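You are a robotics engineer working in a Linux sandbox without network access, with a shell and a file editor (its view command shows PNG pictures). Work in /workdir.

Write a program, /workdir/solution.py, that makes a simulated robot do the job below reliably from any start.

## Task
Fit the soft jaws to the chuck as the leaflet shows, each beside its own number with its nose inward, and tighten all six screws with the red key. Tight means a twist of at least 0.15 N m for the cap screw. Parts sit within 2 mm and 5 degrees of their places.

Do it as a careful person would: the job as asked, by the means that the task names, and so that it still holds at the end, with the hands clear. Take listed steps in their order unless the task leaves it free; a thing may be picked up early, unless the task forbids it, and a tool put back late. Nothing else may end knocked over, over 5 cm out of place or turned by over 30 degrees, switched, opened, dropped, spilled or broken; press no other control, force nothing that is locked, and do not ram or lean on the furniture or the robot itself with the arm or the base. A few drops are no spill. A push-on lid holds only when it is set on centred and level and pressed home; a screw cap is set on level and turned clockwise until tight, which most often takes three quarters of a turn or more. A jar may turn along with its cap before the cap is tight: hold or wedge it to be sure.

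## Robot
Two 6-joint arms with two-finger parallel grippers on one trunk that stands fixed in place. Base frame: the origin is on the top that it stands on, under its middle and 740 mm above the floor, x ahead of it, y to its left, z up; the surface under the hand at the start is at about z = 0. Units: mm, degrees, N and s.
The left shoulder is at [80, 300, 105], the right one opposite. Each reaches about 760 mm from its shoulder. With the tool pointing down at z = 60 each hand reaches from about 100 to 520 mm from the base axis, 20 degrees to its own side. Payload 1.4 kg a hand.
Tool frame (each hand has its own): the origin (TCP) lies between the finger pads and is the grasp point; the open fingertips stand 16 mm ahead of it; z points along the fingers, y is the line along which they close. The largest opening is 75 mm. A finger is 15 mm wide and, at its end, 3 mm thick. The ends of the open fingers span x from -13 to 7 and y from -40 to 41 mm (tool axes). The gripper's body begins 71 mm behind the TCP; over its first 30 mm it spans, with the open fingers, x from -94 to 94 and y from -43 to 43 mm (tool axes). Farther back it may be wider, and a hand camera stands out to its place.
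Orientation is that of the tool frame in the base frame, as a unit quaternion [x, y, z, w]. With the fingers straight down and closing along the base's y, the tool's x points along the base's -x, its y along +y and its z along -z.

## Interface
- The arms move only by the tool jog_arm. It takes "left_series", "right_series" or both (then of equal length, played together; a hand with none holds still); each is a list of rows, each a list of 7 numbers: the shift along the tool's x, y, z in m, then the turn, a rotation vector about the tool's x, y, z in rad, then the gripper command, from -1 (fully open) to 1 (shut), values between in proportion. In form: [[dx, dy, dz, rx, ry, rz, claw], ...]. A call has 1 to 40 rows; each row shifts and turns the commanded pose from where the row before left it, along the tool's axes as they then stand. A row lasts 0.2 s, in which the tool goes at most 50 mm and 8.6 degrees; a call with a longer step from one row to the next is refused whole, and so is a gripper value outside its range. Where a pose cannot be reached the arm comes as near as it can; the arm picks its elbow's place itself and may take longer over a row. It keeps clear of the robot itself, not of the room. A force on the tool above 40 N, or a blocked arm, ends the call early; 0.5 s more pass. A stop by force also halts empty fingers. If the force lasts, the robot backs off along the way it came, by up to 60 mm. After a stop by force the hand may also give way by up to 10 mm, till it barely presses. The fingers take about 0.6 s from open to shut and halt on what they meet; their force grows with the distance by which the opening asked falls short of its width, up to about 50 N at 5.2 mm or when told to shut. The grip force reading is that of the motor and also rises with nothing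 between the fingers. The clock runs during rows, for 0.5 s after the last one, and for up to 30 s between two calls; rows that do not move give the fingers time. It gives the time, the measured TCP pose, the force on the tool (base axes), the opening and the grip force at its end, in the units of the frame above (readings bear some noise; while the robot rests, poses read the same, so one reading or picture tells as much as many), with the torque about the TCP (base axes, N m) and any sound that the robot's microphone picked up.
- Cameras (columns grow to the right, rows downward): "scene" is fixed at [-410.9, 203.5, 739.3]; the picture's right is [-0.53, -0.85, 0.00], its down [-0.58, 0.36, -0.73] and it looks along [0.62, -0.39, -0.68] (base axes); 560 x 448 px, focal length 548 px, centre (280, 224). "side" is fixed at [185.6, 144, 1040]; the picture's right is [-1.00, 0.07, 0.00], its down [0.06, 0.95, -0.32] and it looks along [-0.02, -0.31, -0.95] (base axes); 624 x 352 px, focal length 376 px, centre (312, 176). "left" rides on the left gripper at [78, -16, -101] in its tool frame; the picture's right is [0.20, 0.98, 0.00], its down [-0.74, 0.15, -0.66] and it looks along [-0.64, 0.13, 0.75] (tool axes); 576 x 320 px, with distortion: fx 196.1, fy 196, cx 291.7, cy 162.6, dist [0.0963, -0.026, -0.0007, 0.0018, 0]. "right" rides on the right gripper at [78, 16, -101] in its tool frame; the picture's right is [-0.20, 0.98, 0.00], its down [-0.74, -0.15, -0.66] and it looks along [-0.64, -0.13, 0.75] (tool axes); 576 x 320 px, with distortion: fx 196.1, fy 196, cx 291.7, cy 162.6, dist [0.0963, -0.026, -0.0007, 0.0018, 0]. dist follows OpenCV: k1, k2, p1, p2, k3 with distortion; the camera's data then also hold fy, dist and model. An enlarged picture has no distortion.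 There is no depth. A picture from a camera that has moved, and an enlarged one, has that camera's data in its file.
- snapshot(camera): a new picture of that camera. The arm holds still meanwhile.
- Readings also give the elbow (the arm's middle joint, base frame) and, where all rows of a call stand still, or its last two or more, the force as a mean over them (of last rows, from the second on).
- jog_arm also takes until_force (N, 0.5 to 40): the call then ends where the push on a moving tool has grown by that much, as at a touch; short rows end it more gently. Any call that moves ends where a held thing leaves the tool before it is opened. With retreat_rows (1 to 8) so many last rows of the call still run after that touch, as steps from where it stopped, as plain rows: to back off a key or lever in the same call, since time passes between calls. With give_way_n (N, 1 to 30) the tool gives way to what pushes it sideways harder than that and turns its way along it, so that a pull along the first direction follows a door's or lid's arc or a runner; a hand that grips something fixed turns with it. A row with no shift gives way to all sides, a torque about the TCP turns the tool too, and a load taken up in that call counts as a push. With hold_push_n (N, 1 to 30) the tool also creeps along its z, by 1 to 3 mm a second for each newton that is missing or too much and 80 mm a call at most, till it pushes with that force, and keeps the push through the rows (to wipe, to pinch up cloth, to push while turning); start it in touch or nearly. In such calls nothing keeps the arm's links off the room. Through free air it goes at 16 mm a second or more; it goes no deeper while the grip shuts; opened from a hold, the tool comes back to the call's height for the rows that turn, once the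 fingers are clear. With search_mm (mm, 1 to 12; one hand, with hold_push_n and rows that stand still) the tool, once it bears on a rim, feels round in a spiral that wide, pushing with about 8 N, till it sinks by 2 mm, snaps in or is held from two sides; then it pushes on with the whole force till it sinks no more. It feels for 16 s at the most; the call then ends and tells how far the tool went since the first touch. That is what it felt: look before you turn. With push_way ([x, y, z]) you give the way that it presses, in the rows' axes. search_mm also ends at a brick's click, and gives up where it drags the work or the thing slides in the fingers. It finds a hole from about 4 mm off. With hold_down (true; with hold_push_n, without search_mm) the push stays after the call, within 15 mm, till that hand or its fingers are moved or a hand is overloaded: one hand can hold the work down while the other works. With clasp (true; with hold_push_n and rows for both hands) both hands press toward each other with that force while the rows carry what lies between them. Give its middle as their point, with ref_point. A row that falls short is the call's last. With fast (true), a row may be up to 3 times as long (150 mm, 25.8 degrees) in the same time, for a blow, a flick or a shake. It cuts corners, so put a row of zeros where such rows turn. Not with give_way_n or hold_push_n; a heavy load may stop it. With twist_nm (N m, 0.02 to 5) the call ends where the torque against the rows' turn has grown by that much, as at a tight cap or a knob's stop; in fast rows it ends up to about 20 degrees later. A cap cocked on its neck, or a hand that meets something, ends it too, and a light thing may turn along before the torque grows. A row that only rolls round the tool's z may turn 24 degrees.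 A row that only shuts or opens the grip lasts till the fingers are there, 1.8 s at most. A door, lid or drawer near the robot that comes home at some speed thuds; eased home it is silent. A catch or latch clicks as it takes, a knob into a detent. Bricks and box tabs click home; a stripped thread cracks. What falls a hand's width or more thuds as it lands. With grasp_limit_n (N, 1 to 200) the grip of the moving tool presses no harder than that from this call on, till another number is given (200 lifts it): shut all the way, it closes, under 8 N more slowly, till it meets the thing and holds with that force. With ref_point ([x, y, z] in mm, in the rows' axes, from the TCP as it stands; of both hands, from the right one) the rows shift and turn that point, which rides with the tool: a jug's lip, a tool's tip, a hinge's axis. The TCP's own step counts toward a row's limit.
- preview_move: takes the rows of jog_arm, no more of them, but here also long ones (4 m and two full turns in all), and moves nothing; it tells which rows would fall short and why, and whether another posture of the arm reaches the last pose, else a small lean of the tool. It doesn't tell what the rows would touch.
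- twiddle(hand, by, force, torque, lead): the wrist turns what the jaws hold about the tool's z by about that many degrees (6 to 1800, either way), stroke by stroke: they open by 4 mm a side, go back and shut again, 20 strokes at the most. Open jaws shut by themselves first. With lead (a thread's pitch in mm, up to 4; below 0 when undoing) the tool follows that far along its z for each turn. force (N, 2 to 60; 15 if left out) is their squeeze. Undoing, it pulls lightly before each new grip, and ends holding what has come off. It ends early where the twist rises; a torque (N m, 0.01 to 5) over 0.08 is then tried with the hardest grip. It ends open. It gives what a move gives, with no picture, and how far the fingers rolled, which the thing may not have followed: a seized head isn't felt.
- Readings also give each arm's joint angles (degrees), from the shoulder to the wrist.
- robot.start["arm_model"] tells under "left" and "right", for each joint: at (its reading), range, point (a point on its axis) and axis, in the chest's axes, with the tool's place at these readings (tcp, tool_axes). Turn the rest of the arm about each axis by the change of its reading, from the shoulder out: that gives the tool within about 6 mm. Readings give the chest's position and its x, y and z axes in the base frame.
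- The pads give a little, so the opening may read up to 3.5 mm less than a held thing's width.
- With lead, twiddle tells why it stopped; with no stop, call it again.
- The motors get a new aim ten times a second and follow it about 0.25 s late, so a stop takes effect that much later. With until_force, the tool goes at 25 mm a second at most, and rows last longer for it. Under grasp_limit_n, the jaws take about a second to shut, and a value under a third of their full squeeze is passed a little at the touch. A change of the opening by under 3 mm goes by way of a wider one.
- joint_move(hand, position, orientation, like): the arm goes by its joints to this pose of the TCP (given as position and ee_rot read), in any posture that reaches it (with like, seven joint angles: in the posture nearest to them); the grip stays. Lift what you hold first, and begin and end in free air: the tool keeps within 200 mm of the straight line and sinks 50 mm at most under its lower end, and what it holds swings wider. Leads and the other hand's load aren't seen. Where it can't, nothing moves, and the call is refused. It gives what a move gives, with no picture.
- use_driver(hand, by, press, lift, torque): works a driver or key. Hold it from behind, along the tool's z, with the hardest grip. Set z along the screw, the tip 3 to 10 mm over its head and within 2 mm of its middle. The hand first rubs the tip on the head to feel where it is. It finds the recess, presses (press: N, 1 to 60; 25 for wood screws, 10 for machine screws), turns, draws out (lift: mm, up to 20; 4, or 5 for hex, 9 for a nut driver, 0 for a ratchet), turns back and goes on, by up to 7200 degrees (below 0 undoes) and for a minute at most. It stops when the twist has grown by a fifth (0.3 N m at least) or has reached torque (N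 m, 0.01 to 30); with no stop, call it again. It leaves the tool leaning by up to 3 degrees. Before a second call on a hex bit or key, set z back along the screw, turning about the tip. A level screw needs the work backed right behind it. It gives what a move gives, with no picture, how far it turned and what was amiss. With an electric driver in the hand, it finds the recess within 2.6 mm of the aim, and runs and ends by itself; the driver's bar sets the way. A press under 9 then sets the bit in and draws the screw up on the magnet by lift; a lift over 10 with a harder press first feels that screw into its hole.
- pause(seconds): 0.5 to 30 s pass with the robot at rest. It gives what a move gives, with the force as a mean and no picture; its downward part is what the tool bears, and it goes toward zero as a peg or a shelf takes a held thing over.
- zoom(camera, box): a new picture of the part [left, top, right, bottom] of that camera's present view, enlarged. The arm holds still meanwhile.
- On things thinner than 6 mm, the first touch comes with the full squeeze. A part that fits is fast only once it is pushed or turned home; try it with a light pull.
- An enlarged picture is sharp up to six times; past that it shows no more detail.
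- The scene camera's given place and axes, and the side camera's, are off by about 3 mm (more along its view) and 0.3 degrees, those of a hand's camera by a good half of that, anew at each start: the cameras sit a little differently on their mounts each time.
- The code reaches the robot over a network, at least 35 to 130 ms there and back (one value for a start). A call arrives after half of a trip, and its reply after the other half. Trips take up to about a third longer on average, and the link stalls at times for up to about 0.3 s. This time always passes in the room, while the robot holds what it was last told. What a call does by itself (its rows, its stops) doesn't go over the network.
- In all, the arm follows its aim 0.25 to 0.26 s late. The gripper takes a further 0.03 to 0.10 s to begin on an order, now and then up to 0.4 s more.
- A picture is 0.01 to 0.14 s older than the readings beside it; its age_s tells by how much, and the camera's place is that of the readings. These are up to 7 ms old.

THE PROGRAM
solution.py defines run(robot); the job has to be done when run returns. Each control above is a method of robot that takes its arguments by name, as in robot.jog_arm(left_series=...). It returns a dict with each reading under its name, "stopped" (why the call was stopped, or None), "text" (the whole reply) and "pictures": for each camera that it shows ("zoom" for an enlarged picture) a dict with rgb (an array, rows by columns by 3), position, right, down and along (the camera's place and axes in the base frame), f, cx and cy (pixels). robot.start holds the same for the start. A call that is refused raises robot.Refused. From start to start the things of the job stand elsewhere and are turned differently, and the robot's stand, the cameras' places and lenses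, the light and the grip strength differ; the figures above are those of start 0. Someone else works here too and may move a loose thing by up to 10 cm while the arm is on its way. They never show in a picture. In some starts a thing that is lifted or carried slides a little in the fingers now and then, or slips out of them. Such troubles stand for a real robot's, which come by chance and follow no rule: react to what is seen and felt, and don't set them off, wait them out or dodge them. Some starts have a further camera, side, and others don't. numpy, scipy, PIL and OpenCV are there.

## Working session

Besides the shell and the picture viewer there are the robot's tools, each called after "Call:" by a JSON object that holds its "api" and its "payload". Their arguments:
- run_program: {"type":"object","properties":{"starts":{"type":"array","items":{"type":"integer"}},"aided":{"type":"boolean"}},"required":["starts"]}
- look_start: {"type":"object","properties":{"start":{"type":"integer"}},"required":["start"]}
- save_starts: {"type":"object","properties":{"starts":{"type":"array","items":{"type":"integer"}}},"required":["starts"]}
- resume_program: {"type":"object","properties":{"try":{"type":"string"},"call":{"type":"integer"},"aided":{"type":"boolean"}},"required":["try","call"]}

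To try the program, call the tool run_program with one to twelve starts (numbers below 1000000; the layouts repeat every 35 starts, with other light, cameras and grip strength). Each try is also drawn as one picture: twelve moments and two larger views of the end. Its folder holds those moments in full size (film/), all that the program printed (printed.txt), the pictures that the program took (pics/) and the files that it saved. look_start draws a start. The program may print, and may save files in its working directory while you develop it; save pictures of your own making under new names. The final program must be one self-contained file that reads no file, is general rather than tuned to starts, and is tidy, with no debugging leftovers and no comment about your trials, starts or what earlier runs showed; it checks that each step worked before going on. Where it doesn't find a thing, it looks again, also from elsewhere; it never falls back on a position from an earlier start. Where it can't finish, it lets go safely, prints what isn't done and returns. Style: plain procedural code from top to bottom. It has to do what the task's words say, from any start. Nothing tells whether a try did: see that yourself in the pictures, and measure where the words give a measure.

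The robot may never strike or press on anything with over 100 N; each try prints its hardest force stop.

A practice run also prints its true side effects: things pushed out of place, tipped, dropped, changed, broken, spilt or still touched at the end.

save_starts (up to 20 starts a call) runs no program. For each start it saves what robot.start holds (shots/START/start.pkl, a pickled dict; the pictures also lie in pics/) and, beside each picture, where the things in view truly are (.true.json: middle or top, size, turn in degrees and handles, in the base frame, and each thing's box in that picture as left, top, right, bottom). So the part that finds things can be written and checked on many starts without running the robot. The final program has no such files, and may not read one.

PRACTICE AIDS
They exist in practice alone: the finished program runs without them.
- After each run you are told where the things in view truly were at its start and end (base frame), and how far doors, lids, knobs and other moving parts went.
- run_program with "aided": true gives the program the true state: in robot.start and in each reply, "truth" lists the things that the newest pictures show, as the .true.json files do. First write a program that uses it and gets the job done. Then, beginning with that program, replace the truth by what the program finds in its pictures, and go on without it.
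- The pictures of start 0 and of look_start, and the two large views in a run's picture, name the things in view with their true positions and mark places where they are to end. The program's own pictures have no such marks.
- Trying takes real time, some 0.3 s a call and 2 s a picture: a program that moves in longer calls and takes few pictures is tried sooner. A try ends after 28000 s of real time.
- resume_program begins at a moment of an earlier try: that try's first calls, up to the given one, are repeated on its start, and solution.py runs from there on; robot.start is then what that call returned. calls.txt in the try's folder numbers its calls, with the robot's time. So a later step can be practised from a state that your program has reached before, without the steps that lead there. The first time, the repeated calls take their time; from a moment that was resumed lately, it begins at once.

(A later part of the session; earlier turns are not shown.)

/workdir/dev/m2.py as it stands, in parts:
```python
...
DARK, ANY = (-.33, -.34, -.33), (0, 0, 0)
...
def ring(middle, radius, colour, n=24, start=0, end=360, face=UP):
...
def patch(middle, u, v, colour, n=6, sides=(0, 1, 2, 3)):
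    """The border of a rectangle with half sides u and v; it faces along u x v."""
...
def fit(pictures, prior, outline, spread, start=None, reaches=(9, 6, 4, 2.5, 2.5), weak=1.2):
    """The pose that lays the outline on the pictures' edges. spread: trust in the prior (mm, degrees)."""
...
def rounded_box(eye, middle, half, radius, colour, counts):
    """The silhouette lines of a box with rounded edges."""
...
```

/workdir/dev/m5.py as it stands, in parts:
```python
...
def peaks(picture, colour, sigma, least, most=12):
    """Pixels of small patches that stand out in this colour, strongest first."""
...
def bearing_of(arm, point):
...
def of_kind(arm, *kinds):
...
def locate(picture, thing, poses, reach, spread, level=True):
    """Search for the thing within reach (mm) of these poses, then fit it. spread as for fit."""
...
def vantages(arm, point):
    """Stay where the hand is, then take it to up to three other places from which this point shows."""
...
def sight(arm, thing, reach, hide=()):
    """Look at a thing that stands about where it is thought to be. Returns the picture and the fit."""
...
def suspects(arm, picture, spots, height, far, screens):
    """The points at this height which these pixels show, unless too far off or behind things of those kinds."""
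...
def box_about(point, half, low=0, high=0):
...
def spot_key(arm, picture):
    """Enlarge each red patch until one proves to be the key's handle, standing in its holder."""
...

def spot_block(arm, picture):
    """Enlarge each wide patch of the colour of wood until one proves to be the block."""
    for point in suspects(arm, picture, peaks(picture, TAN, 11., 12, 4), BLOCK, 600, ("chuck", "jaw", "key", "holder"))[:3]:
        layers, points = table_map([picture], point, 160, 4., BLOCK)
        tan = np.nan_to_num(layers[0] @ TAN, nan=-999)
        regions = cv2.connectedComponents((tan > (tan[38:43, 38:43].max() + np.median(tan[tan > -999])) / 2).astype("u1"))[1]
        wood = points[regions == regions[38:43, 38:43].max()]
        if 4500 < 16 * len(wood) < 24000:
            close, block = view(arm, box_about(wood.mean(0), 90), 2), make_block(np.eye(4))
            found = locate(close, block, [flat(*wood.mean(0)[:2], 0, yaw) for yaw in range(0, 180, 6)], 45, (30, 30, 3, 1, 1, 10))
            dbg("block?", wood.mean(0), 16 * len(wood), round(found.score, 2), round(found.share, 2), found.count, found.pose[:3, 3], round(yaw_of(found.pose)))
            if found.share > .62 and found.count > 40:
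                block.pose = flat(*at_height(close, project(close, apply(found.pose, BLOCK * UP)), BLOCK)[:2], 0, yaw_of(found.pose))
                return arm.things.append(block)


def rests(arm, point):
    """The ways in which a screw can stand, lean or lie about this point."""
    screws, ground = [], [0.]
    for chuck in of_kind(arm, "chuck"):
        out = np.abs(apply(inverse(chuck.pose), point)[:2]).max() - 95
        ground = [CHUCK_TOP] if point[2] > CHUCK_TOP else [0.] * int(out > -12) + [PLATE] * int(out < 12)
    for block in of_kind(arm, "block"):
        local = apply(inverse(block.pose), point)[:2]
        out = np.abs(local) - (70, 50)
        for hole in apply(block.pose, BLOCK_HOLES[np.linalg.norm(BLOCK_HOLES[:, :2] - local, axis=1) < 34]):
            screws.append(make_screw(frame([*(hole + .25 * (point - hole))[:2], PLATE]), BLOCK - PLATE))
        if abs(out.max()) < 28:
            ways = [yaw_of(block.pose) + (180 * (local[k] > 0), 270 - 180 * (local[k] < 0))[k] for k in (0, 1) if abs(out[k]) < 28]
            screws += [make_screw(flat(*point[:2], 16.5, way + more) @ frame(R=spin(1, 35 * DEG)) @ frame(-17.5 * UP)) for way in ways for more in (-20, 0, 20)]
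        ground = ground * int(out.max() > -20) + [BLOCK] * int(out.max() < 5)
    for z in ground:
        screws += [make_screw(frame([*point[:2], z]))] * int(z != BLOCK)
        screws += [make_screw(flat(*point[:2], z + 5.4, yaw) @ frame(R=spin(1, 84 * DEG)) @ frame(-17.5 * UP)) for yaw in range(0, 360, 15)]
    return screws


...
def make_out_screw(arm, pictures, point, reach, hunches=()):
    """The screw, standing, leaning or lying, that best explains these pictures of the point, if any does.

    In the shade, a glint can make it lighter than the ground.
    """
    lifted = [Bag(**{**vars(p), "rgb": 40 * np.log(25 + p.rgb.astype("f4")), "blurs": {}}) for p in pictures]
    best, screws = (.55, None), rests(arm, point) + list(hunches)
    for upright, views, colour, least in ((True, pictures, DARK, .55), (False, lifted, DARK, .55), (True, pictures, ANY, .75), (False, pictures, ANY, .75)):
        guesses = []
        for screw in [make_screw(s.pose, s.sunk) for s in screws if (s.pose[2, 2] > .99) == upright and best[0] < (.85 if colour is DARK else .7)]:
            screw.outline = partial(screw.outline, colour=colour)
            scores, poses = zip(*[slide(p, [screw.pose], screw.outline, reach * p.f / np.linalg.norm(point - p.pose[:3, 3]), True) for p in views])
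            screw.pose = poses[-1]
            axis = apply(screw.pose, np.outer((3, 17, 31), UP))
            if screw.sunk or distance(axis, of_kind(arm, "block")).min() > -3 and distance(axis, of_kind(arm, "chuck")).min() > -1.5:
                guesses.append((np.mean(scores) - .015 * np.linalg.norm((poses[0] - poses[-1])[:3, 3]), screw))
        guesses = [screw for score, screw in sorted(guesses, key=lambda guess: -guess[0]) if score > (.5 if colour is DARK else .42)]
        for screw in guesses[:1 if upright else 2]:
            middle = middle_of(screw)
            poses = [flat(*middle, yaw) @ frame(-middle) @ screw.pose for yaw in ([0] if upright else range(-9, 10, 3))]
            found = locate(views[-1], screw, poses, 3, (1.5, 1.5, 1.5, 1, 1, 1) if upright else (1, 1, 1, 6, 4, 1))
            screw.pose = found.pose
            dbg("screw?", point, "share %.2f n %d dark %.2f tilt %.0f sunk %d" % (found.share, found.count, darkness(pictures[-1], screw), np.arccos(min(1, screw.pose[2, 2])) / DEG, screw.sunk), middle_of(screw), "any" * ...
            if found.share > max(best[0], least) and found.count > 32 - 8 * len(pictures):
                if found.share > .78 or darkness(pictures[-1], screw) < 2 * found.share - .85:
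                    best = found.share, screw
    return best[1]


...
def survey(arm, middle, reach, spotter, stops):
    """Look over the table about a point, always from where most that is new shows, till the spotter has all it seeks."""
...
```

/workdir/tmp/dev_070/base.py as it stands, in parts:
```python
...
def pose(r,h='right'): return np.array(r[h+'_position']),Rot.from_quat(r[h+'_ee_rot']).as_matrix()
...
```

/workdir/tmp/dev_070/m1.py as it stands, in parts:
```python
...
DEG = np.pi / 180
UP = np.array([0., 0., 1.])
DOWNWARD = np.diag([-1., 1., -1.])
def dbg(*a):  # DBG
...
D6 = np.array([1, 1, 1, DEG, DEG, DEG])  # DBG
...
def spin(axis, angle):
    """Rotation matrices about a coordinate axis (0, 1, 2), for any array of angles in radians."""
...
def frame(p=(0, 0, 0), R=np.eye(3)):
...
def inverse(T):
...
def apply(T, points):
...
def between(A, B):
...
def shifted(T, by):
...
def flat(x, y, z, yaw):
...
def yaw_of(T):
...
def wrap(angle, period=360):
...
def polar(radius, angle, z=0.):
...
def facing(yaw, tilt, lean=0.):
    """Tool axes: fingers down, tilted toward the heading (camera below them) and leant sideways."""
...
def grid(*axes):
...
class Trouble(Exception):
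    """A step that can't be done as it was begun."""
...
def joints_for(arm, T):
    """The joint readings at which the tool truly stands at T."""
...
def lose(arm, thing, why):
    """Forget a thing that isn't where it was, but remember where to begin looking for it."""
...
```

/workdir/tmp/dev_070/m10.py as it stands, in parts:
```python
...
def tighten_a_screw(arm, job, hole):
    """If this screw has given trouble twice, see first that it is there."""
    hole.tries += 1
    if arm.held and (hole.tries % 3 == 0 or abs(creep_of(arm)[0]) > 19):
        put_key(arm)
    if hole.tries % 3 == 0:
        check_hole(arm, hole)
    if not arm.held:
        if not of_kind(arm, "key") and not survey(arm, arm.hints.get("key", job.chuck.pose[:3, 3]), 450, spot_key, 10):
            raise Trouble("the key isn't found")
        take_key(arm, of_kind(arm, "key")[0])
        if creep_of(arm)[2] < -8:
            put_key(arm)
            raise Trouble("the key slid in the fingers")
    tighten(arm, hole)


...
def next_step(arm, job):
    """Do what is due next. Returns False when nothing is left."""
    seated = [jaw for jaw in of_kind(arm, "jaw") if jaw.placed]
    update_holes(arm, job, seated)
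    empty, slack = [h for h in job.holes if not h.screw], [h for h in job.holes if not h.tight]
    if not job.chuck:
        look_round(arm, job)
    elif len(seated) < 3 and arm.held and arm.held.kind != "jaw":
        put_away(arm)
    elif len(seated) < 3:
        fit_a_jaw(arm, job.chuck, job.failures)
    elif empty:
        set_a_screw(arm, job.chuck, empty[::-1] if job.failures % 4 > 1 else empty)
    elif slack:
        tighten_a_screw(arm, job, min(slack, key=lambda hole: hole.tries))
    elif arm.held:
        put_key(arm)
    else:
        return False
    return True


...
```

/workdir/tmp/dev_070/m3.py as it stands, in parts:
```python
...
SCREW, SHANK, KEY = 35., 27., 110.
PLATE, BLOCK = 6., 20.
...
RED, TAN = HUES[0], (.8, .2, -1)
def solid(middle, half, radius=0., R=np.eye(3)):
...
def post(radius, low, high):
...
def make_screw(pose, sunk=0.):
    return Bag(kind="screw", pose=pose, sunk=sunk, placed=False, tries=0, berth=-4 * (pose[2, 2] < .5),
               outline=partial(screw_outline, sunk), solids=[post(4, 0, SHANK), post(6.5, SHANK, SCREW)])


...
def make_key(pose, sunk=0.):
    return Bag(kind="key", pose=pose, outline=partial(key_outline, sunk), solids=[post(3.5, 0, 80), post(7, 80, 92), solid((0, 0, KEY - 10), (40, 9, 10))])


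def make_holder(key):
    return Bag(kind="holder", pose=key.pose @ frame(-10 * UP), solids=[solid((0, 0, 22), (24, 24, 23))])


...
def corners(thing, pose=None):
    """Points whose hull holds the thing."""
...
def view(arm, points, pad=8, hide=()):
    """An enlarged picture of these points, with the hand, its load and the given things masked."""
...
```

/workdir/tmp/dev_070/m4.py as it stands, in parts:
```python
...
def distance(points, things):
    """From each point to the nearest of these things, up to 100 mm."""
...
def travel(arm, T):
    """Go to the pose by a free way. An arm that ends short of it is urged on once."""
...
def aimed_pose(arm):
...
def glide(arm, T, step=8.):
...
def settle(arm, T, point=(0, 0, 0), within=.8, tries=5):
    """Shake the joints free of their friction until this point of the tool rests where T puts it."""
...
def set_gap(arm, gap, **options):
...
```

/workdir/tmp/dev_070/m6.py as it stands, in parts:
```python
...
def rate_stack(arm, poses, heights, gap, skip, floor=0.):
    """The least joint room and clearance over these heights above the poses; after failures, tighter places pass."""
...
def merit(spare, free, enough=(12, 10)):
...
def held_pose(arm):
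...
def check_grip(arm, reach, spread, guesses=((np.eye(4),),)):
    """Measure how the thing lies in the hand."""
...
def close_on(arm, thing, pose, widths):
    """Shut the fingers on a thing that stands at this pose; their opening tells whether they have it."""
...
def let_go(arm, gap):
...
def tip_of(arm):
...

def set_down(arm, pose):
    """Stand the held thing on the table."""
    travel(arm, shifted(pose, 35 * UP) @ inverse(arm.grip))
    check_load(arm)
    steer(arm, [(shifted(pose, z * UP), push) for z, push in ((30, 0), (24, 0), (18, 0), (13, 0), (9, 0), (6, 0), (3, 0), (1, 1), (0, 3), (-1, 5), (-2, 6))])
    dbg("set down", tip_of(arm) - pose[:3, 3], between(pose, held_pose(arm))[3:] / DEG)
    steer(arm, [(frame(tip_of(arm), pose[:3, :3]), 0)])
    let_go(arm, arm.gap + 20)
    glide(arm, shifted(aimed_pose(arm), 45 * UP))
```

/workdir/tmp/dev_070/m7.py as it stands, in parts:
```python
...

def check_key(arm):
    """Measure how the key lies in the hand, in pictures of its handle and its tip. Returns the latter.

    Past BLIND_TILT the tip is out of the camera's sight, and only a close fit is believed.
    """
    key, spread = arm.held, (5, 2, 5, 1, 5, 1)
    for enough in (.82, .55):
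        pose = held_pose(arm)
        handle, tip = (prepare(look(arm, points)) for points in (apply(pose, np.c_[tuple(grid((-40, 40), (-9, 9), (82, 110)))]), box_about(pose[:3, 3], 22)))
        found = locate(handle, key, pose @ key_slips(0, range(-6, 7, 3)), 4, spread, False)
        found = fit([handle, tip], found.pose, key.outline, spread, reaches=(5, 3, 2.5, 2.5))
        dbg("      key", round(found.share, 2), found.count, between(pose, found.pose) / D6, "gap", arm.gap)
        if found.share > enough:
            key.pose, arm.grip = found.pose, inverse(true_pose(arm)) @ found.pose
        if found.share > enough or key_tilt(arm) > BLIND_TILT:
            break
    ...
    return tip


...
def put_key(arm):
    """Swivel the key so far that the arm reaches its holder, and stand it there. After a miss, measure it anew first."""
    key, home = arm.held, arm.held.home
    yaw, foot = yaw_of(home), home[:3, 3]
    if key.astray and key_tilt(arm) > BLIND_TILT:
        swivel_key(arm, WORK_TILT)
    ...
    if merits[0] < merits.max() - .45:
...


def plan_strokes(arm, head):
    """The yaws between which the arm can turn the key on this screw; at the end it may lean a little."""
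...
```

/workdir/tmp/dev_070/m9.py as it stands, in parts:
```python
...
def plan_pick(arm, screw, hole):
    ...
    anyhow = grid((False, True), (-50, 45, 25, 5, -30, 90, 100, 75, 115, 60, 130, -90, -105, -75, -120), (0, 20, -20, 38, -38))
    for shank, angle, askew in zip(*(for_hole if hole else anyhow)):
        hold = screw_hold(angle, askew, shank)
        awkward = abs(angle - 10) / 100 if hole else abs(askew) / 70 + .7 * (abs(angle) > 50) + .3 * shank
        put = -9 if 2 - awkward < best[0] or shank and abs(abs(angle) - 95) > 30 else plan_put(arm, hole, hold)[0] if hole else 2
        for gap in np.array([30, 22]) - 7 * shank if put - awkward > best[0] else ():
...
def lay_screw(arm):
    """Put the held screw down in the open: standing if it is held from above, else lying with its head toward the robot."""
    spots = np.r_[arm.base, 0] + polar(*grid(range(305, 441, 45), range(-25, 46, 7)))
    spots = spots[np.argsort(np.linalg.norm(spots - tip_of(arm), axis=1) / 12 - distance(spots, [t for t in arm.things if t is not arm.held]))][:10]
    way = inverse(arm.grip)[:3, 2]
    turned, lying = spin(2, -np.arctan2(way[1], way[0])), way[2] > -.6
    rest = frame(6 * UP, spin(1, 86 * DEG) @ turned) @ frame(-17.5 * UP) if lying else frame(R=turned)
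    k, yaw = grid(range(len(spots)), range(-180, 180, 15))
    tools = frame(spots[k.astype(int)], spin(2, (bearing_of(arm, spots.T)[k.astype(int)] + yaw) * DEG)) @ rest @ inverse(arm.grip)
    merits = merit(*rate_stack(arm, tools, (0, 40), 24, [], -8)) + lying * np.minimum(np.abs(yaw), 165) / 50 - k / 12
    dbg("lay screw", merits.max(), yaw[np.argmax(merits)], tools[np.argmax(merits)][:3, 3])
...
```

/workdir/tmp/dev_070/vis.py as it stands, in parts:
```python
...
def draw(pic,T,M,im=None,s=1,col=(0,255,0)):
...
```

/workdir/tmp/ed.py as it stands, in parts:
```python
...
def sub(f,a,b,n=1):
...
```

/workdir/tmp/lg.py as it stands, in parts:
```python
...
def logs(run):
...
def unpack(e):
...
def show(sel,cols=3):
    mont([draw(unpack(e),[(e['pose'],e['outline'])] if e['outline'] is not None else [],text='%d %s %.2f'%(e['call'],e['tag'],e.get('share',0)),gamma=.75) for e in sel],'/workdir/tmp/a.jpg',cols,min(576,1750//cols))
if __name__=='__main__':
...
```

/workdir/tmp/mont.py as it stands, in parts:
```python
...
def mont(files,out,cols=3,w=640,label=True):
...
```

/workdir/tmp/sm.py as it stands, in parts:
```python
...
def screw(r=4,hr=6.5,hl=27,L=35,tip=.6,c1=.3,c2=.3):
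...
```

```bash
cd /workdir/dev; sed -n '/^def locate/,/^def /p;/^def slide/,/^def /p;/^def fit(/,/^def /p;/^def patch/,/^def /p;/^def ring/,/^def /p;/^def peaks/,/^def /p' m2.py m3.py m5.py; grep -n "^LOW\|^HIGH\|LOW, HIGH =" m1.py; sed -n '/^def facing/,/^def /p' m1.py; sed -n 1,12p m3.py; cd ../tmp; python lg.py 066_start111 "t=='key' and c<130" 3; python - <<'EOF'
import json,glob,cv2,numpy as np,re
fs=sorted(glob.glob('/workdir/runs/070_start116/pics/*.png'),key=lambda f:int(re.findall(r'/(\d+)_',f)[-1]))
sel=fs[-150::7][:18]
ims=[]
for f in sel:
    im=cv2.imread(f); im=cv2.resize(im,(432,240),interpolation=cv2.INTER_AREA); cv2.putText(im,f.split('/')[-1],(2,12),0,.4,(0,255,255),1); ims.append(im)
cv2.imwrite('/workdir/tmp/b.jpg',np.vstack([np.hstack(ims[i:i+4]) for i in range(0,16,4)]))
EOF
```

```text
def ring(middle, radius, colour, n=24, start=0, end=360, face=UP):
    a = (start + (end - start) * (np.arange(n) + .5) / n) * DEG
    out = np.c_[np.cos(a), np.sin(a), 0 * a]
    return edge_rows(np.array(middle) + radius * out, np.cross(UP, out), out, colour, face)


def segment(a, b, outward, colour, n=6, face=(0, 0, 0)):
def patch(middle, u, v, colour, n=6, sides=(0, 1, 2, 3)):
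    """The border of a rectangle with half sides u and v; it faces along u x v."""
    middle, u, v = (np.array(a, float) for a in (middle, u, v))
    borders = [(u, v), (v, u), (-u, v), (-v, u)]
    return np.vstack([segment(middle + o - t, middle + o + t, unit(o), colour, n, unit(np.cross(u, v))) for o, t in [borders[k] for k in sides]])


def barrel(eye, radius, low, high, colour, n=8):
def fit(pictures, prior, outline, spread, start=None, reaches=(9, 6, 4, 2.5, 2.5), weak=1.2):
    """The pose that lays the outline on the pictures' edges. spread: trust in the prior (mm, degrees)."""
    T = prior if start is None else start
    trust = np.diag(1 / np.r_[spread[:3], np.array(spread[3:]) * DEG] ** 2)
    for reach in reaches:
        found, shown = [], 0
        for picture in pictures:
            rows, index, u, normal = lay_outline(picture, T, outline)
            shown += len(rows)
            if len(rows):
                s, strength = find_edges(picture, u, normal, rows[:, 9:12], reach)
                k = strength > weak
                found.append((picture, rows[k, :3], (u + s[:, None] * normal)[k], normal[k], np.minimum(strength[k] / (4 * weak), 1), index[k]))
        if sum(len(f[1]) for f in found) < 6:
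            return Bag(pose=T, share=0., count=0, shown=shown, doubt=np.full(6, 99.), found=[])
        for k in range(4):
            H, b, misses = trust.copy(), -trust @ between(prior, T), []
            for picture, places, targets, normal, weight, _ in found:
                miss, J = edge_slopes(picture, T, places, targets, normal)
                weight = weight / (1 + (miss / (reach * (.4 if k else .8))) ** 2) ** 2
                H += J.T @ (J * weight[:, None])
                b += J.T @ (weight * miss)
                misses.append(miss)
            T = T @ nudge(np.linalg.solve(H, b))
    count = int((np.abs(np.concatenate(misses)) < 1.2).sum())
    return Bag(pose=T, share=count / shown, count=count, shown=shown, found=found, information=H,
               doubt=np.sqrt(np.diag(np.linalg.inv(H))) / [1, 1, 1, DEG, DEG, DEG])


def slide(picture, poses, outline, span, level=None):
def slide(picture, poses, outline, span, level=None):
    """Of these poses, each slid over the picture by up to span pixels, the best on its edges: (score, pose)."""
    sigma = max(1., round(span / 12))
    image = blurred(picture, sigma)
    slope = [cv2.Sobel(image, -1, 1 - k, k) * (sigma / 8) * (picture.hidden < OPAQUE)[..., None] for k in (0, 1)]
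    for g in slope:
        g[[0, -1]] = g[:, [0, -1]] = 0
    steps = np.arange(-np.ceil(span / sigma), np.ceil(span / sigma) + 1) * sigma
    shifts = np.c_[tuple(grid(steps, steps))]
    best, eye = (-1., poses[0]), picture.pose[:3, 3]
    open_view = Bag(**{**vars(picture), "hidden": picture.hidden % OPAQUE})
    for T in poses:
        rows, _, u, normal = lay_outline(open_view, T, outline)
        if len(rows) < 8:
            continue
        where = u[:, None] + shifts
        change = -sum(sample(slope[k], where) * normal[:, k, None, None] for k in (0, 1))
        score = np.tanh(contrast(change, rows[:, 9:12], .3) / 5).sum(0) / (len(rows) + 8)
        k = np.argmax(score)
        if score[k] > best[0]:
            middle = apply(T, rows[:, :3].mean(0))
            target = project(picture, middle) + shifts[k]
            moved = eye + rays(picture, target) * np.linalg.norm(middle - eye) if level is None else at_height(picture, target, middle[2])
            best = score[k], shifted(T, moved - middle)
    return best


def hand_shapes(gap):
def peaks(picture, colour, sigma, least, most=12):
    """Pixels of small patches that stand out in this colour, strongest first."""
    plane = picture.rgb.astype("f4") @ np.array(colour, "f4")
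    if colour is DARK:
        plane = -60 * np.log(15 - plane)
    blob = cv2.GaussianBlur(plane, (0, 0), sigma) - cv2.GaussianBlur(plane, (0, 0), 3 * sigma)
    blob[picture.hidden > 0] = 0
    width = 2 * int(2.5 * sigma) + 1
    v, u = np.nonzero((blob >= cv2.dilate(blob, np.ones((width, width)))) & (blob > least))
    order = np.argsort(-blob[v, u])[:most]
    return np.c_[u, v][order].astype(float)


def spot_chuck(picture):
def locate(picture, thing, poses, reach, spread, level=True):
    """Search for the thing within reach (mm) of these poses, then fit it. spread as for fit."""
    scale = picture.f / np.linalg.norm(poses[0][:3, 3] - picture.pose[:3, 3])
    score, T = slide(picture, poses, thing.outline, reach * scale, level or None)
    coarse = max(4., reach * scale / 6)
    found = fit([picture], T, thing.outline, spread, reaches=(coarse, (coarse + 3) / 2, 3, 2.5, 2.5))
    found.score = score
    return found


def viewpoints(arm, point, spot, yaws, tilts, leans, margin):
98:LOW = np.array([-140, -86, 24, -86, -80, -116]) * DEG
99:HIGH = np.array([140, 110, 170, 86.5, 80, 116]) * DEG
def facing(yaw, tilt, lean=0.):
    """Tool axes: fingers down, tilted toward the heading (camera below them) and leant sideways."""
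    return spin(2, np.asarray(yaw) * DEG) @ spin(1, -np.asarray(tilt) * DEG) @ DOWNWARD @ spin(0, np.asarray(lean) * DEG)


def grid(*axes):
from m2 import *

# ---------------------------------------------------------------- the things of the job
# Each thing has an outline for the cameras and solids (frame, half sides, corner radius) for the planner.

CHUCK_TOP, SEAT, HOLE = 55.5, 6.5, 13.
SCREW, SHANK, KEY = 35., 27., 110.
PLATE, BLOCK = 6., 20.
BLOCK_HOLES = np.c_[tuple(grid((-45, 0, 45), (-25, 25), (BLOCK,)))]
JAW_LABELS = np.array([((0, 0, 30), (4.8, 0, 0), (0, 9.9, 0)), ((-26.1, 0, 17.3), (0, -12, 0), (0, 0, 11.8)),
                       ((0, -13.1, 16.5), (9, 0, 0), (0, 0, 8.9)), ((0, 13.1, 16.5), (-9, 0, 0), (0, 0, 8.9))])
RED, TAN = HUES[0], (.8, .2, -1)
7
```

View /workdir/tmp/b.jpg

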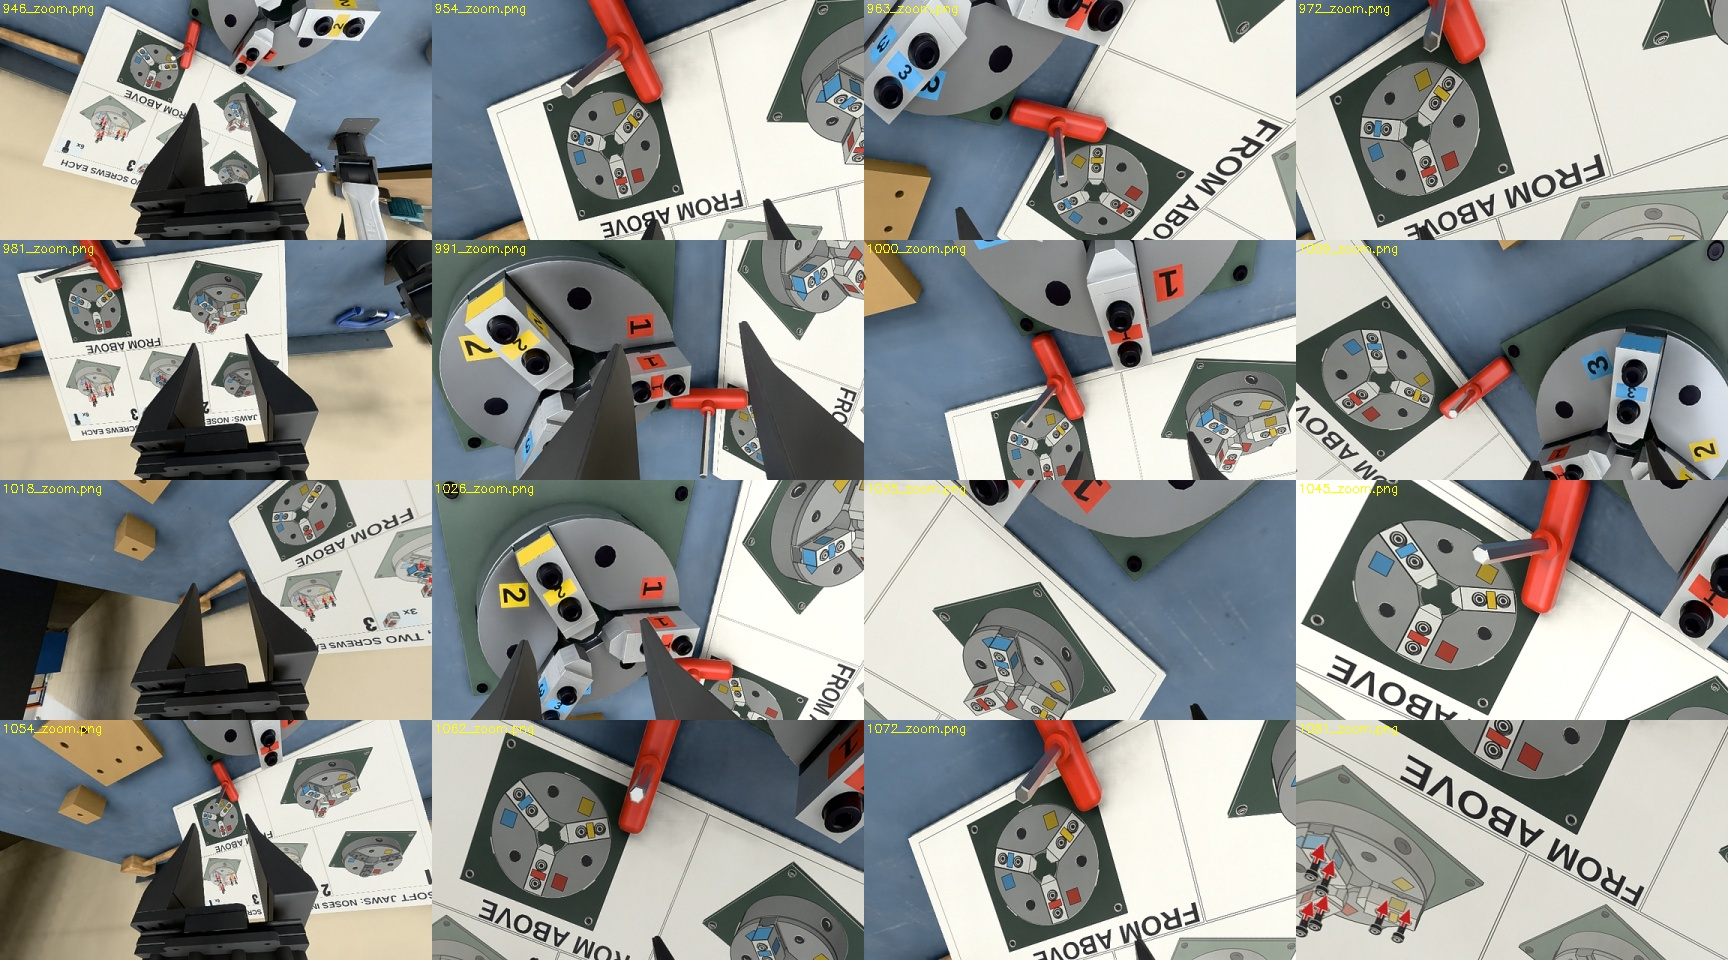

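```bash
cd /workdir/tmp; cat > z5.py <<'EOF'
from lg import *
import glob
ims=[]
for run in ['066_start111','066_start63','066_start86']:
    L=[e for e in logs(run) if e['tag']=='key' and e.get('share',0)>.76 and abs(e['pose'][2,3]-10)<6]
    for e in [L[0],L[-1]]:
        p=unpack(e); T=flat(*e['pose'][:3,3],yaw_of(e['pose']))
        best=[]
        for half in (19,20,21,22,23,24):
          for top in (32,34,36,38,40):
            o=np.vstack([patch((0,0,top),(half,0,0),(0,half,0),TAN,10)])
            f=fit([p],T,o,(.7,.7,.7,.3,.3,8),reaches=(5,3,2.5)); best.append((round(f.share,2),half,top,round(wrap(yaw_of(f.pose)-yaw_of(T)))))
        print(run,e['call'],sorted(best)[::-1][:5])
        ims.append(draw(p,[(T,np.vstack([patch((0,0,36),(22,0,0),(0,22,0),TAN,10),patch((0,0,-10),(22,0,0),(0,22,0),TAN,10)]))],text=run,gamma=.75))
mont(ims,'/workdir/tmp/a.jpg',3,576)
EOF
python z5.py
```

```text
066_start111 64 [(0.53, 23, 36, 0), (0.53, 22, 36, 1), (0.5, 24, 40, 0), (0.5, 23, 38, 0), (0.5, 22, 38, 1)]
066_start111 1020 [(0.75, 24, 40, 1), (0.38, 23, 40, 1), (0.23, 24, 38, 2), (0.0, 24, 36, 2), (0.0, 24, 34, 0)]
066_start63 45 [(0.55, 22, 38, 1), (0.55, 22, 36, 1), (0.55, 22, 34, 0), (0.55, 21, 38, 1), (0.55, 21, 36, 0)]
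066_start63 1185 [(0.91, 24, 40, 0), (0.0, 24, 38, 0), (0.0, 24, 36, 0), (0.0, 24, 34, 0), (0.0, 24, 32, 0)]
066_start86 48 [(0.57, 22, 32, 1), (0.55, 23, 38, 1), (0.55, 22, 34, 1), (0.53, 24, 36, 1), (0.53, 24, 34, 1)]
066_start86 1077 [(0.84, 24, 40, 1), (0.84, 23, 40, 1), (0.41, 24, 38, 1), (0.0, 24, 36, 0), (0.0, 24, 34, 0)]
```

View /workdir/tmp/a.jpg

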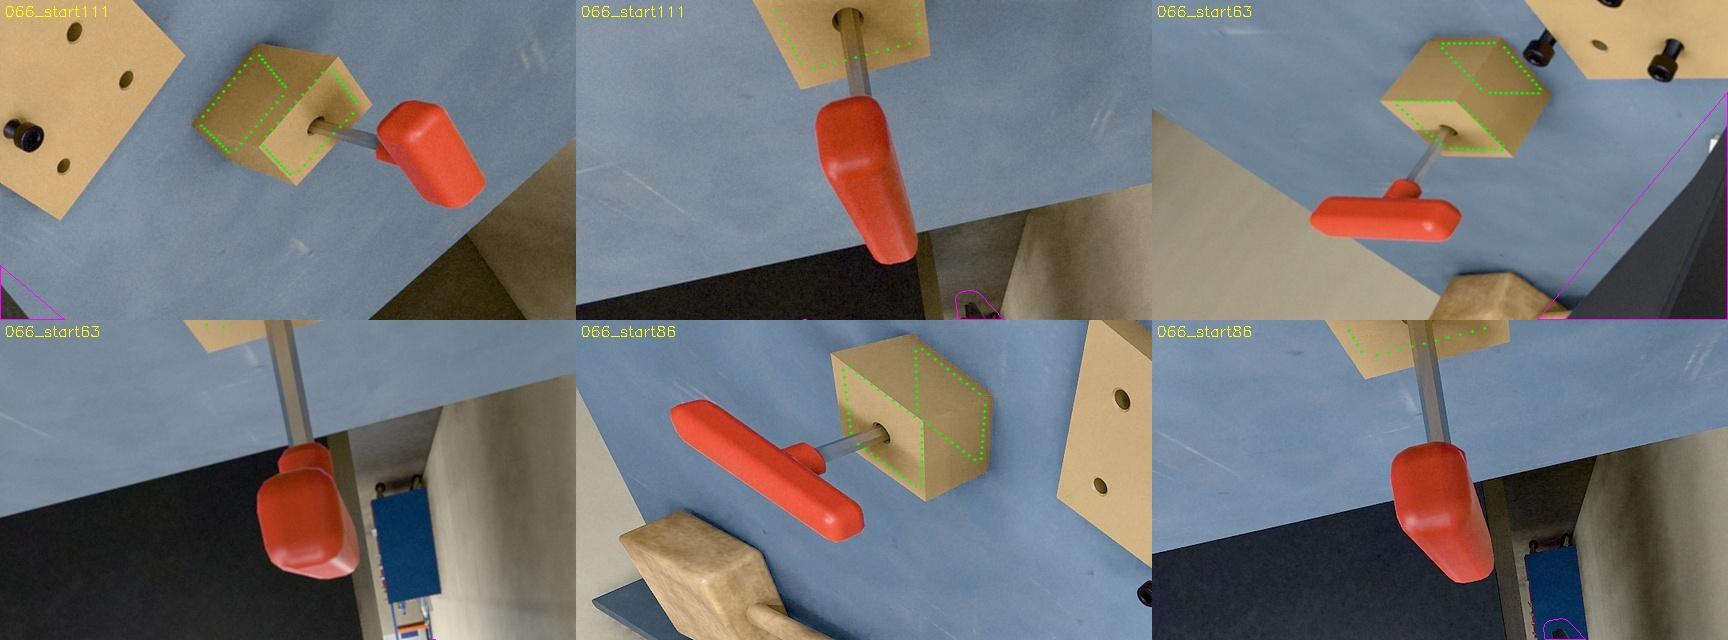

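```bash
cd /workdir/tmp; sed -n '/^def rounded_box/,/^def /p' ../dev/m2.py; cat > z6.py <<'EOF'
from ed import *
# screw on its head
sub('m3','berth=-4 * (pose[2, 2] < .5)','berth=-4 * (abs(pose[2, 2]) < .5)')
sub('m5','"""The ways in which a screw can stand, lean or lie about this point."""','"""The ways in which a screw can stand on either end, lean or lie about this point."""')
sub('m5','''[make_screw(frame([*point[:2], z]))] * int(z != BLOCK)''','''[make_screw(frame([*point[:2], z])), make_screw(frame([*point[:2], z + SCREW], DOWNWARD))] * int(z != BLOCK)''')
sub('m5','''    for upright, views, colour, least in ((True, pictures, DARK, .55), (False, lifted, DARK, .55), (True, pictures, ANY, .75), (False, pictures, ANY, .75)):''',
'''    for upright, views, colour, least in ((1, pictures, DARK, .55), (0, lifted, DARK, .55), (-1, lifted, DARK, .68),
                                          (1, pictures, ANY, .75), (0, pictures, ANY, .75)):''')
sub('m5','if (s.pose[2, 2] > .99) == upright and','if int(s.pose[2, 2] / .99) == upright and')
sub('m9','''    for shank, angle, askew in zip(*(for_hole if hole else anyhow)):''','''    upended = grid((True,), (-155, 155, -145, 145, -135), (0,))
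    for shank, angle, askew in zip(*(for_hole if hole else upended if screw.pose[2, 2] < -.9 else anyhow)):''')
sub('m9','shank and abs(abs(angle) - 95) > 30 else','shank and abs(angle) < 65 else')
sub('m9','''    """Put the held screw down in the open: standing if it is held from above, else lying with its head toward the robot."""
    spots = np.r_[arm.base, 0] + polar(*grid(range(305, 441, 45), range(-25, 46, 7)))
    spots = spots[np.argsort(np.linalg.norm(spots - tip_of(arm), axis=1) / 12 - distance(spots, [t for t in arm.things if t is not arm.held]))][:10]
    way = inverse(arm.grip)[:3, 2]
    turned, lying = spin(2, -np.arctan2(way[1], way[0])), way[2] > -.6
    rest = frame(6 * UP, spin(1, 86 * DEG) @ turned) @ frame(-17.5 * UP) if lying else frame(R=turned)
''','''    """Put the held screw down in the open: standing if it is held from above, else lying with its head toward the robot.

    One that is held from its tip is left on the rim of its head, to tip over.
    """
    spots, way = open_spots(arm, arm.held), inverse(arm.grip)[:3, 2]
    turned, lying = spin(2, -np.arctan2(way[1], way[0])), way[2] > -.6
    rise = (np.arcsin(way[2]) - 24 * DEG) * (way[2] > .67)
    rest = frame((6 + 18.5 * np.sin(rise)) * UP, spin(1, 86 * DEG + rise) @ turned) @ frame(-17.5 * UP) if lying else frame(R=turned)
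''')
sub('m6','''def set_down(arm, pose):''','''def open_spots(arm, thing):
    """The ten roomiest places for the thing on the table, within easy reach and not far from it."""
    spots = np.r_[arm.base, 0] + polar(*grid(range(305, 441, 45), range(-25, 46, 7)))
    place = tip_of(arm) if arm.held else thing.pose[:3, 3]
    return spots[np.argsort(np.linalg.norm(spots - place, axis=1) / 12 - distance(spots, [t for t in arm.things if t is not thing]))][:10]


def set_down(arm, pose):''')
# fallen key
sub('m3','''    return Bag(kind="key", pose=pose, outline=partial(key_outline, sunk), solids=[post(3.5, 0, 80), post(7, 80, 92), solid((0, 0, KEY - 10), (40, 9, 10))])
''','''    return Bag(kind="key", pose=pose, fallen=False, outline=partial(key_outline, sunk),
               solids=[post(3.5, 0, 80), post(7, 80, 92), solid((0, 0, KEY - 10), (40, 9, 10))])


def fallen_keys(place, yaw, rise):
    """Poses of a key whose handle rests on the table at this place, and whose shaft rises by so many degrees."""
    return frame(place * [1, 1, 0] + 9.5 * UP, spin(2, yaw * DEG) @ spin(0, (90 + rise) * DEG)) @ frame(-100 * UP)


def holder_outline(eye):
    return np.vstack([rounded_box(eye, 25 * UP, np.full(3, 24.8), .5, TAN, (8, 8, 8)), ring(50 * UP, 5, DARK, 10)])
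''')
sub('m3','''pose=key.pose @ frame(-10 * UP), solids''','''pose=key.pose @ frame(-10 * UP), outline=holder_outline, solids''')
sub('m5','''def spot_block(arm, picture):''','''def spot_lost_key(arm, picture):
    """Look for the key in its holder, then on the table: lying, leaning or standing on its handle."""
    if spot_key(arm, picture):
        return True
    for point in suspects(arm, picture, peaks(picture, RED, 4., 8, 8), 15, 520, ("chuck", "jaw"))[:3] if of_kind(arm, "holder") else ():
        close, key = view(arm, box_about(point, 95, -15, 50), 2, of_kind(arm, "jaw")), make_key(np.eye(4), 1)
        guesses = [fallen_keys(point, np.arange(0, 360, 10), rise) for rise in (-3, 20, 45, 70, 90)]
        found = max((locate(close, key, poses, 42, (8, 8, 8, 10, 10, 10)) for poses in guesses), key=lambda found: found.count)
        dbg("fallen key?", point, round(found.score, 2), round(found.share, 2), found.count, apply(found.pose, 100 * UP), found.pose[:3, 3])
        if found.share > .68 and found.count > 55:
            key.pose, key.fallen = found.pose, True
            arm.things.append(key)
            return True
    return False


def spot_block(arm, picture):''')
sub('m7','''    key, home = arm.held, arm.held.home
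    yaw, foot = yaw_of(home), home[:3, 3]
    if key.astray''','''    key, home = arm.held, arm.held.home
    if key.astray''')
sub('m7','''    check_key(arm)
    settle(arm, shifted(home, 53 * UP) @ inverse(arm.grip), arm.grip[:3, 3])
''','''    check_key(arm)
    stand_key(arm, home)


def stand_key(arm, home):
    """Feel the key into the holder under it, let go and see that it stands."""
    key, yaw, foot = arm.held, yaw_of(home), home[:3, 3]
    settle(arm, shifted(home, 53 * UP) @ inverse(arm.grip), arm.grip[:3, 3])
''')
sub('m7','''def plan_strokes(arm, head):''','''def plan_key_place(arm, key, hold):
    """Where to bring a fallen key so held, as (merit, pose): held by its handle, to its holder; else to the open table."""
    holder = of_kind(arm, "holder")[0]
    if hold[2, 3] > 80:
        turns = np.add(*grid((0, 180), range(-50, 51, 10)))
        poses = holder.pose @ frame(10 * UP, spin(2, turns * DEG))
        awkward = np.abs(wrap(turns, 180)) / 60 + 9 * (np.abs(wrap(yaw_of(holder.pose) + turns - bearing_of(arm, holder.pose[:3, 3]), 180)) > 50)
    else:
        spots, (k, turns, rise) = open_spots(arm, key), grid(range(4), range(0, 360, 20), (0, 25, 45))
        poses = fallen_keys(spots[k.astype(int)], bearing_of(arm, spots.T)[k.astype(int)] + turns, rise)
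        beads = apply(poses, np.array([[0., 0, 0], [0, 0, 50], [-40, 0, 100], [40, 0, 100]])) * [1, 1, 0]
        awkward = np.abs(np.cos(turns * DEG)) / 2 + rise / 150 + 1 - np.minimum(distance(beads, [t for t in arm.things if t is not key]).min(1) / 45, 1)
    merits = merit(*rate_stack(arm, poses @ hold, (0, 55), 40, [key, holder], -8))
    best = np.argmax(merits - awkward)
    return (merits[best] - awkward[best] / 2, poses[best])


def plan_key_lift(arm, key):
    """The best hold on a fallen key: above and under one end of its handle, or failing that on its shaft."""
    end, tilt = grid((0, 180), (0, 15, 30, 45, -15))
    flats, angle = grid(range(0, 360, 60), (160, -160, 140, -140, 115, -115, 90, -90))
    for points, R in ((polar(25, end, 100), spin(0, -90 * DEG) @ facing(end, tilt)), (40 * UP, facing(flats, angle))):
        holds = frame(points - R @ [0, 0, 10.5], R)
        merits = merit(*rate_stack(arm, key.pose @ holds, (0, 50), 36, [key], -8))
        merits = [min(m, plan_key_place(arm, key, hold)[0]) if m > 0 else m for m, hold in zip(merits, holds)]
        dbg("key lift", np.array(merits)[np.array(merits) > -9])
        if max(merits) > 0:
            return holds[np.argmax(merits)]
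    lose(arm, key, "is out of reach")


def lift_key(arm, key):
    """Look at the fallen key from two sides, and pick it up."""
    set_gap(arm, 44)
    handle = apply(key.pose, 80 * UP)
    pictures = [view(arm, corners(key), 15, of_kind(arm, "jaw")) for _ in vantages(arm, handle)]
    found = max((locate(picture, key, [key.pose], 15, (8, 8, 8, 8, 8, 8), False) for picture in pictures), key=lambda found: found.count)
    found = fit(pictures, found.pose, key.outline, (8, 8, 8, 8, 8, 8), reaches=(24, 16, 9, 6, 4))
    dbg("key views", round(found.share, 2), found.count, between(key.pose, found.pose) / D6, apply(found.pose, 100 * UP), found.pose[:3, 3])
    key.pose = found.pose
    hold = plan_key_lift(arm, key)
    travel(arm, shifted(key.pose @ hold, 50 * UP))
    picture = view(arm, corners(key), 12, of_kind(arm, "jaw"))
    found = locate(picture, key, [key.pose], 8, (3, 3, 3, 3, 3, 3), False)
    dbg("key hover", round(found.share, 2), found.count, between(key.pose, found.pose) / D6)
    if found.share < .5:
        lose(arm, key, "isn't where it was seen")
    key.pose = found.pose
    T = key.pose @ hold
    set_gap(arm, 36)
    glide(arm, shifted(T, 22 * UP))
    settle(arm, shifted(T, 22 * UP), (0, 0, 11), 1.)
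    glide(arm, T, 3)
    close_on(arm, key, key.pose, (15, 25) if hold[2, 3] > 80 else (3.5, 9))
    glide(arm, shifted(T, 50 * UP), 5)


def rescue_key(arm, key):
    """Bring a fallen key a step nearer to its holder."""
    if not arm.held:
        lift_key(arm, key)
    check_grip(arm, 8, (4, 4, 4, 4, 4, 4))
    worth, place = plan_key_place(arm, key, inverse(arm.grip))
    dbg("key place", worth, place[:3, 3], yaw_of(place), joints_for(arm, place @ inverse(arm.grip)) / DEG)
    if worth < -4:
        raise Trouble("there is no place to put the key")
    travel(arm, shifted(place, 55 * UP) @ inverse(arm.grip))
    check_grip(arm, 5, (3, 3, 3, 2, 2, 4))
    if place[2, 2] < .9:
        glide(arm, shifted(place, 2 * UP) @ inverse(arm.grip), 4)
        let_go(arm, 40)
        glide(arm, shifted(aimed_pose(arm), 45 * UP))
        arm.things[:] = [t for t in arm.things if t is not key]
        arm.hints["key"] = apply(place, 100 * UP)
        return
    holder = of_kind(arm, "holder")[0]
    key.pose = held_pose(arm)
    found = sight(arm, holder, 10, [key])[1]
    dbg("holder", round(found.share, 2), found.count, between(holder.pose, found.pose) / D6)
    foot = apply(found.pose, 50 * UP) - 40 * UP if found.share > .6 and found.count > 20 else place[:3, 3]
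    stand_key(arm, flat(*foot, yaw_of(place)))
    key.pose, key.fallen = flat(*foot, yaw_of(holder.pose) + wrap(yaw_of(place) - yaw_of(holder.pose), 180)), False


def plan_strokes(arm, head):''')
sub('m10','''        if not of_kind(arm, "key") and not survey(arm, arm.hints.get("key", job.chuck.pose[:3, 3]), 450, spot_key, 10):
            raise Trouble("the key isn't found")
        take_key''','''        take_key''')
sub('m10','''    elif slack:
''','''    elif not of_kind(arm, "key"):
        if not survey(arm, arm.hints.get("key", job.chuck.pose[:3, 3]), (250, 450)[job.failures % 2], spot_lost_key, 10):
            raise Trouble("the key isn't found")
    elif of_kind(arm, "key")[0].fallen:
        rescue_key(arm, of_kind(arm, "key")[0])
    elif slack:
''')
EOF
python z6.py; cat ck.py | head -20; grep -n "def bearing_of" -A4 ../dev/m*.py; grep -n "def wrap" -A3 ../dev/m1.py; grep -n "def frame" -A10 ../dev/m1.py
```

```text
def rounded_box(eye, middle, half, radius, colour, counts):
    """The silhouette lines of a box with rounded edges."""
    core, rows = np.array(half, float) - radius, []
    for k in range(3):
        i, j, axis = (k + 1) % 3, (k + 2) % 3, np.eye(3)[k]
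        for si, sj in zip(*grid((-1, 1), (-1, 1))):
            corner = np.zeros(3)
            corner[i], corner[j] = si * core[i], sj * core[j]
            view = (eye - middle - corner) * (1 - axis)
            out = unit(np.cross(axis, view))
            out *= np.sign(out[i] * si + out[j] * sj)
            lean = radius / max(np.linalg.norm(view), radius)
            out = out * np.sqrt(1 - lean ** 2) + unit(view) * lean
            on_rim = out[i] * si > -.02 and out[j] * sj > -.02
            place = middle + corner + radius * out
            rows.append(segment(place - axis * core[k], place + axis * core[k], out, colour, counts[k], (0, 0, 0) if on_rim else -unit(view)))
    for signs in np.c_[tuple(grid(*[(-1, 1)] * 3))]:
        view = eye - middle - signs * core
        across, lean = unit(np.cross(view, UP)), radius / max(np.linalg.norm(view), radius)
        out = polar(np.sqrt(1 - lean ** 2), np.arange(0, 360, 15), lean) @ [across, np.cross(unit(view), across), unit(view)]
        rows.append(edge_rows(middle + signs * core + radius * out, unit(np.cross(view, out)), out, colour, -unit(view) * (out * signs < 0).any(1)[:, None]))
    return np.vstack(rows)
from lg import *
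from rec import *
def ck(name):
    n,arms_,st=Un(open('/workdir/runs/%s.pkl'%name,'rb')).load(); return arms_[0],st['job']
def who(A,q,gap=46,skip=()):
    out={}; all_=list(A.things)
    for t in all_:
        if any(t is s for s in skip): continue
        out[t.kind+str(len(out))]=round(float(min(distance(apply(true_pose(A,q),hand_beads(A,gap)[:,:3]),[t])-hand_beads(A,gap)[:,3]).min() if 0 else (distance(apply(true_pose(A,q),hand_beads(A,gap)[:,:3]),[t])-hand_beads(A,gap)[:,3]).min()))
    o=arm_as_thing(A.other)
    for k,s in enumerate(o.solids): out['other%d'%k]=round(float((distance(apply(true_pose(A,q),hand_beads(A,gap)[:,:3]),[Bag(pose=o.pose,solids=[s])])-hand_beads(A,gap)[:,3]).min()))
    return {k:v for k,v in out.items() if v<60}
../dev/m5.py:83:def bearing_of(arm, point):
../dev/m5.py-84-    return np.arctan2(point[1] - arm.base[1], point[0] - arm.base[0]) / DEG
../dev/m5.py-85-
../dev/m5.py-86-
../dev/m5.py-87-def of_kind(arm, *kinds):
75:def wrap(angle, period=360):
76-    return (angle + period / 2) % period - period / 2
77-
78-
39:def frame(p=(0, 0, 0), R=np.eye(3)):
40-    p, R = np.asarray(p, float), np.asarray(R, float)
41-    T = np.zeros(np.broadcast_shapes(p.shape[:-1], R.shape[:-2]) + (4, 4))
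42-    T[..., :3, :3], T[..., :3, 3], T[..., 3, 3] = R, p, 1
43-    return T
44-
45-
46-def inverse(T):
47-    return np.linalg.inv(T)
48-
49-
```

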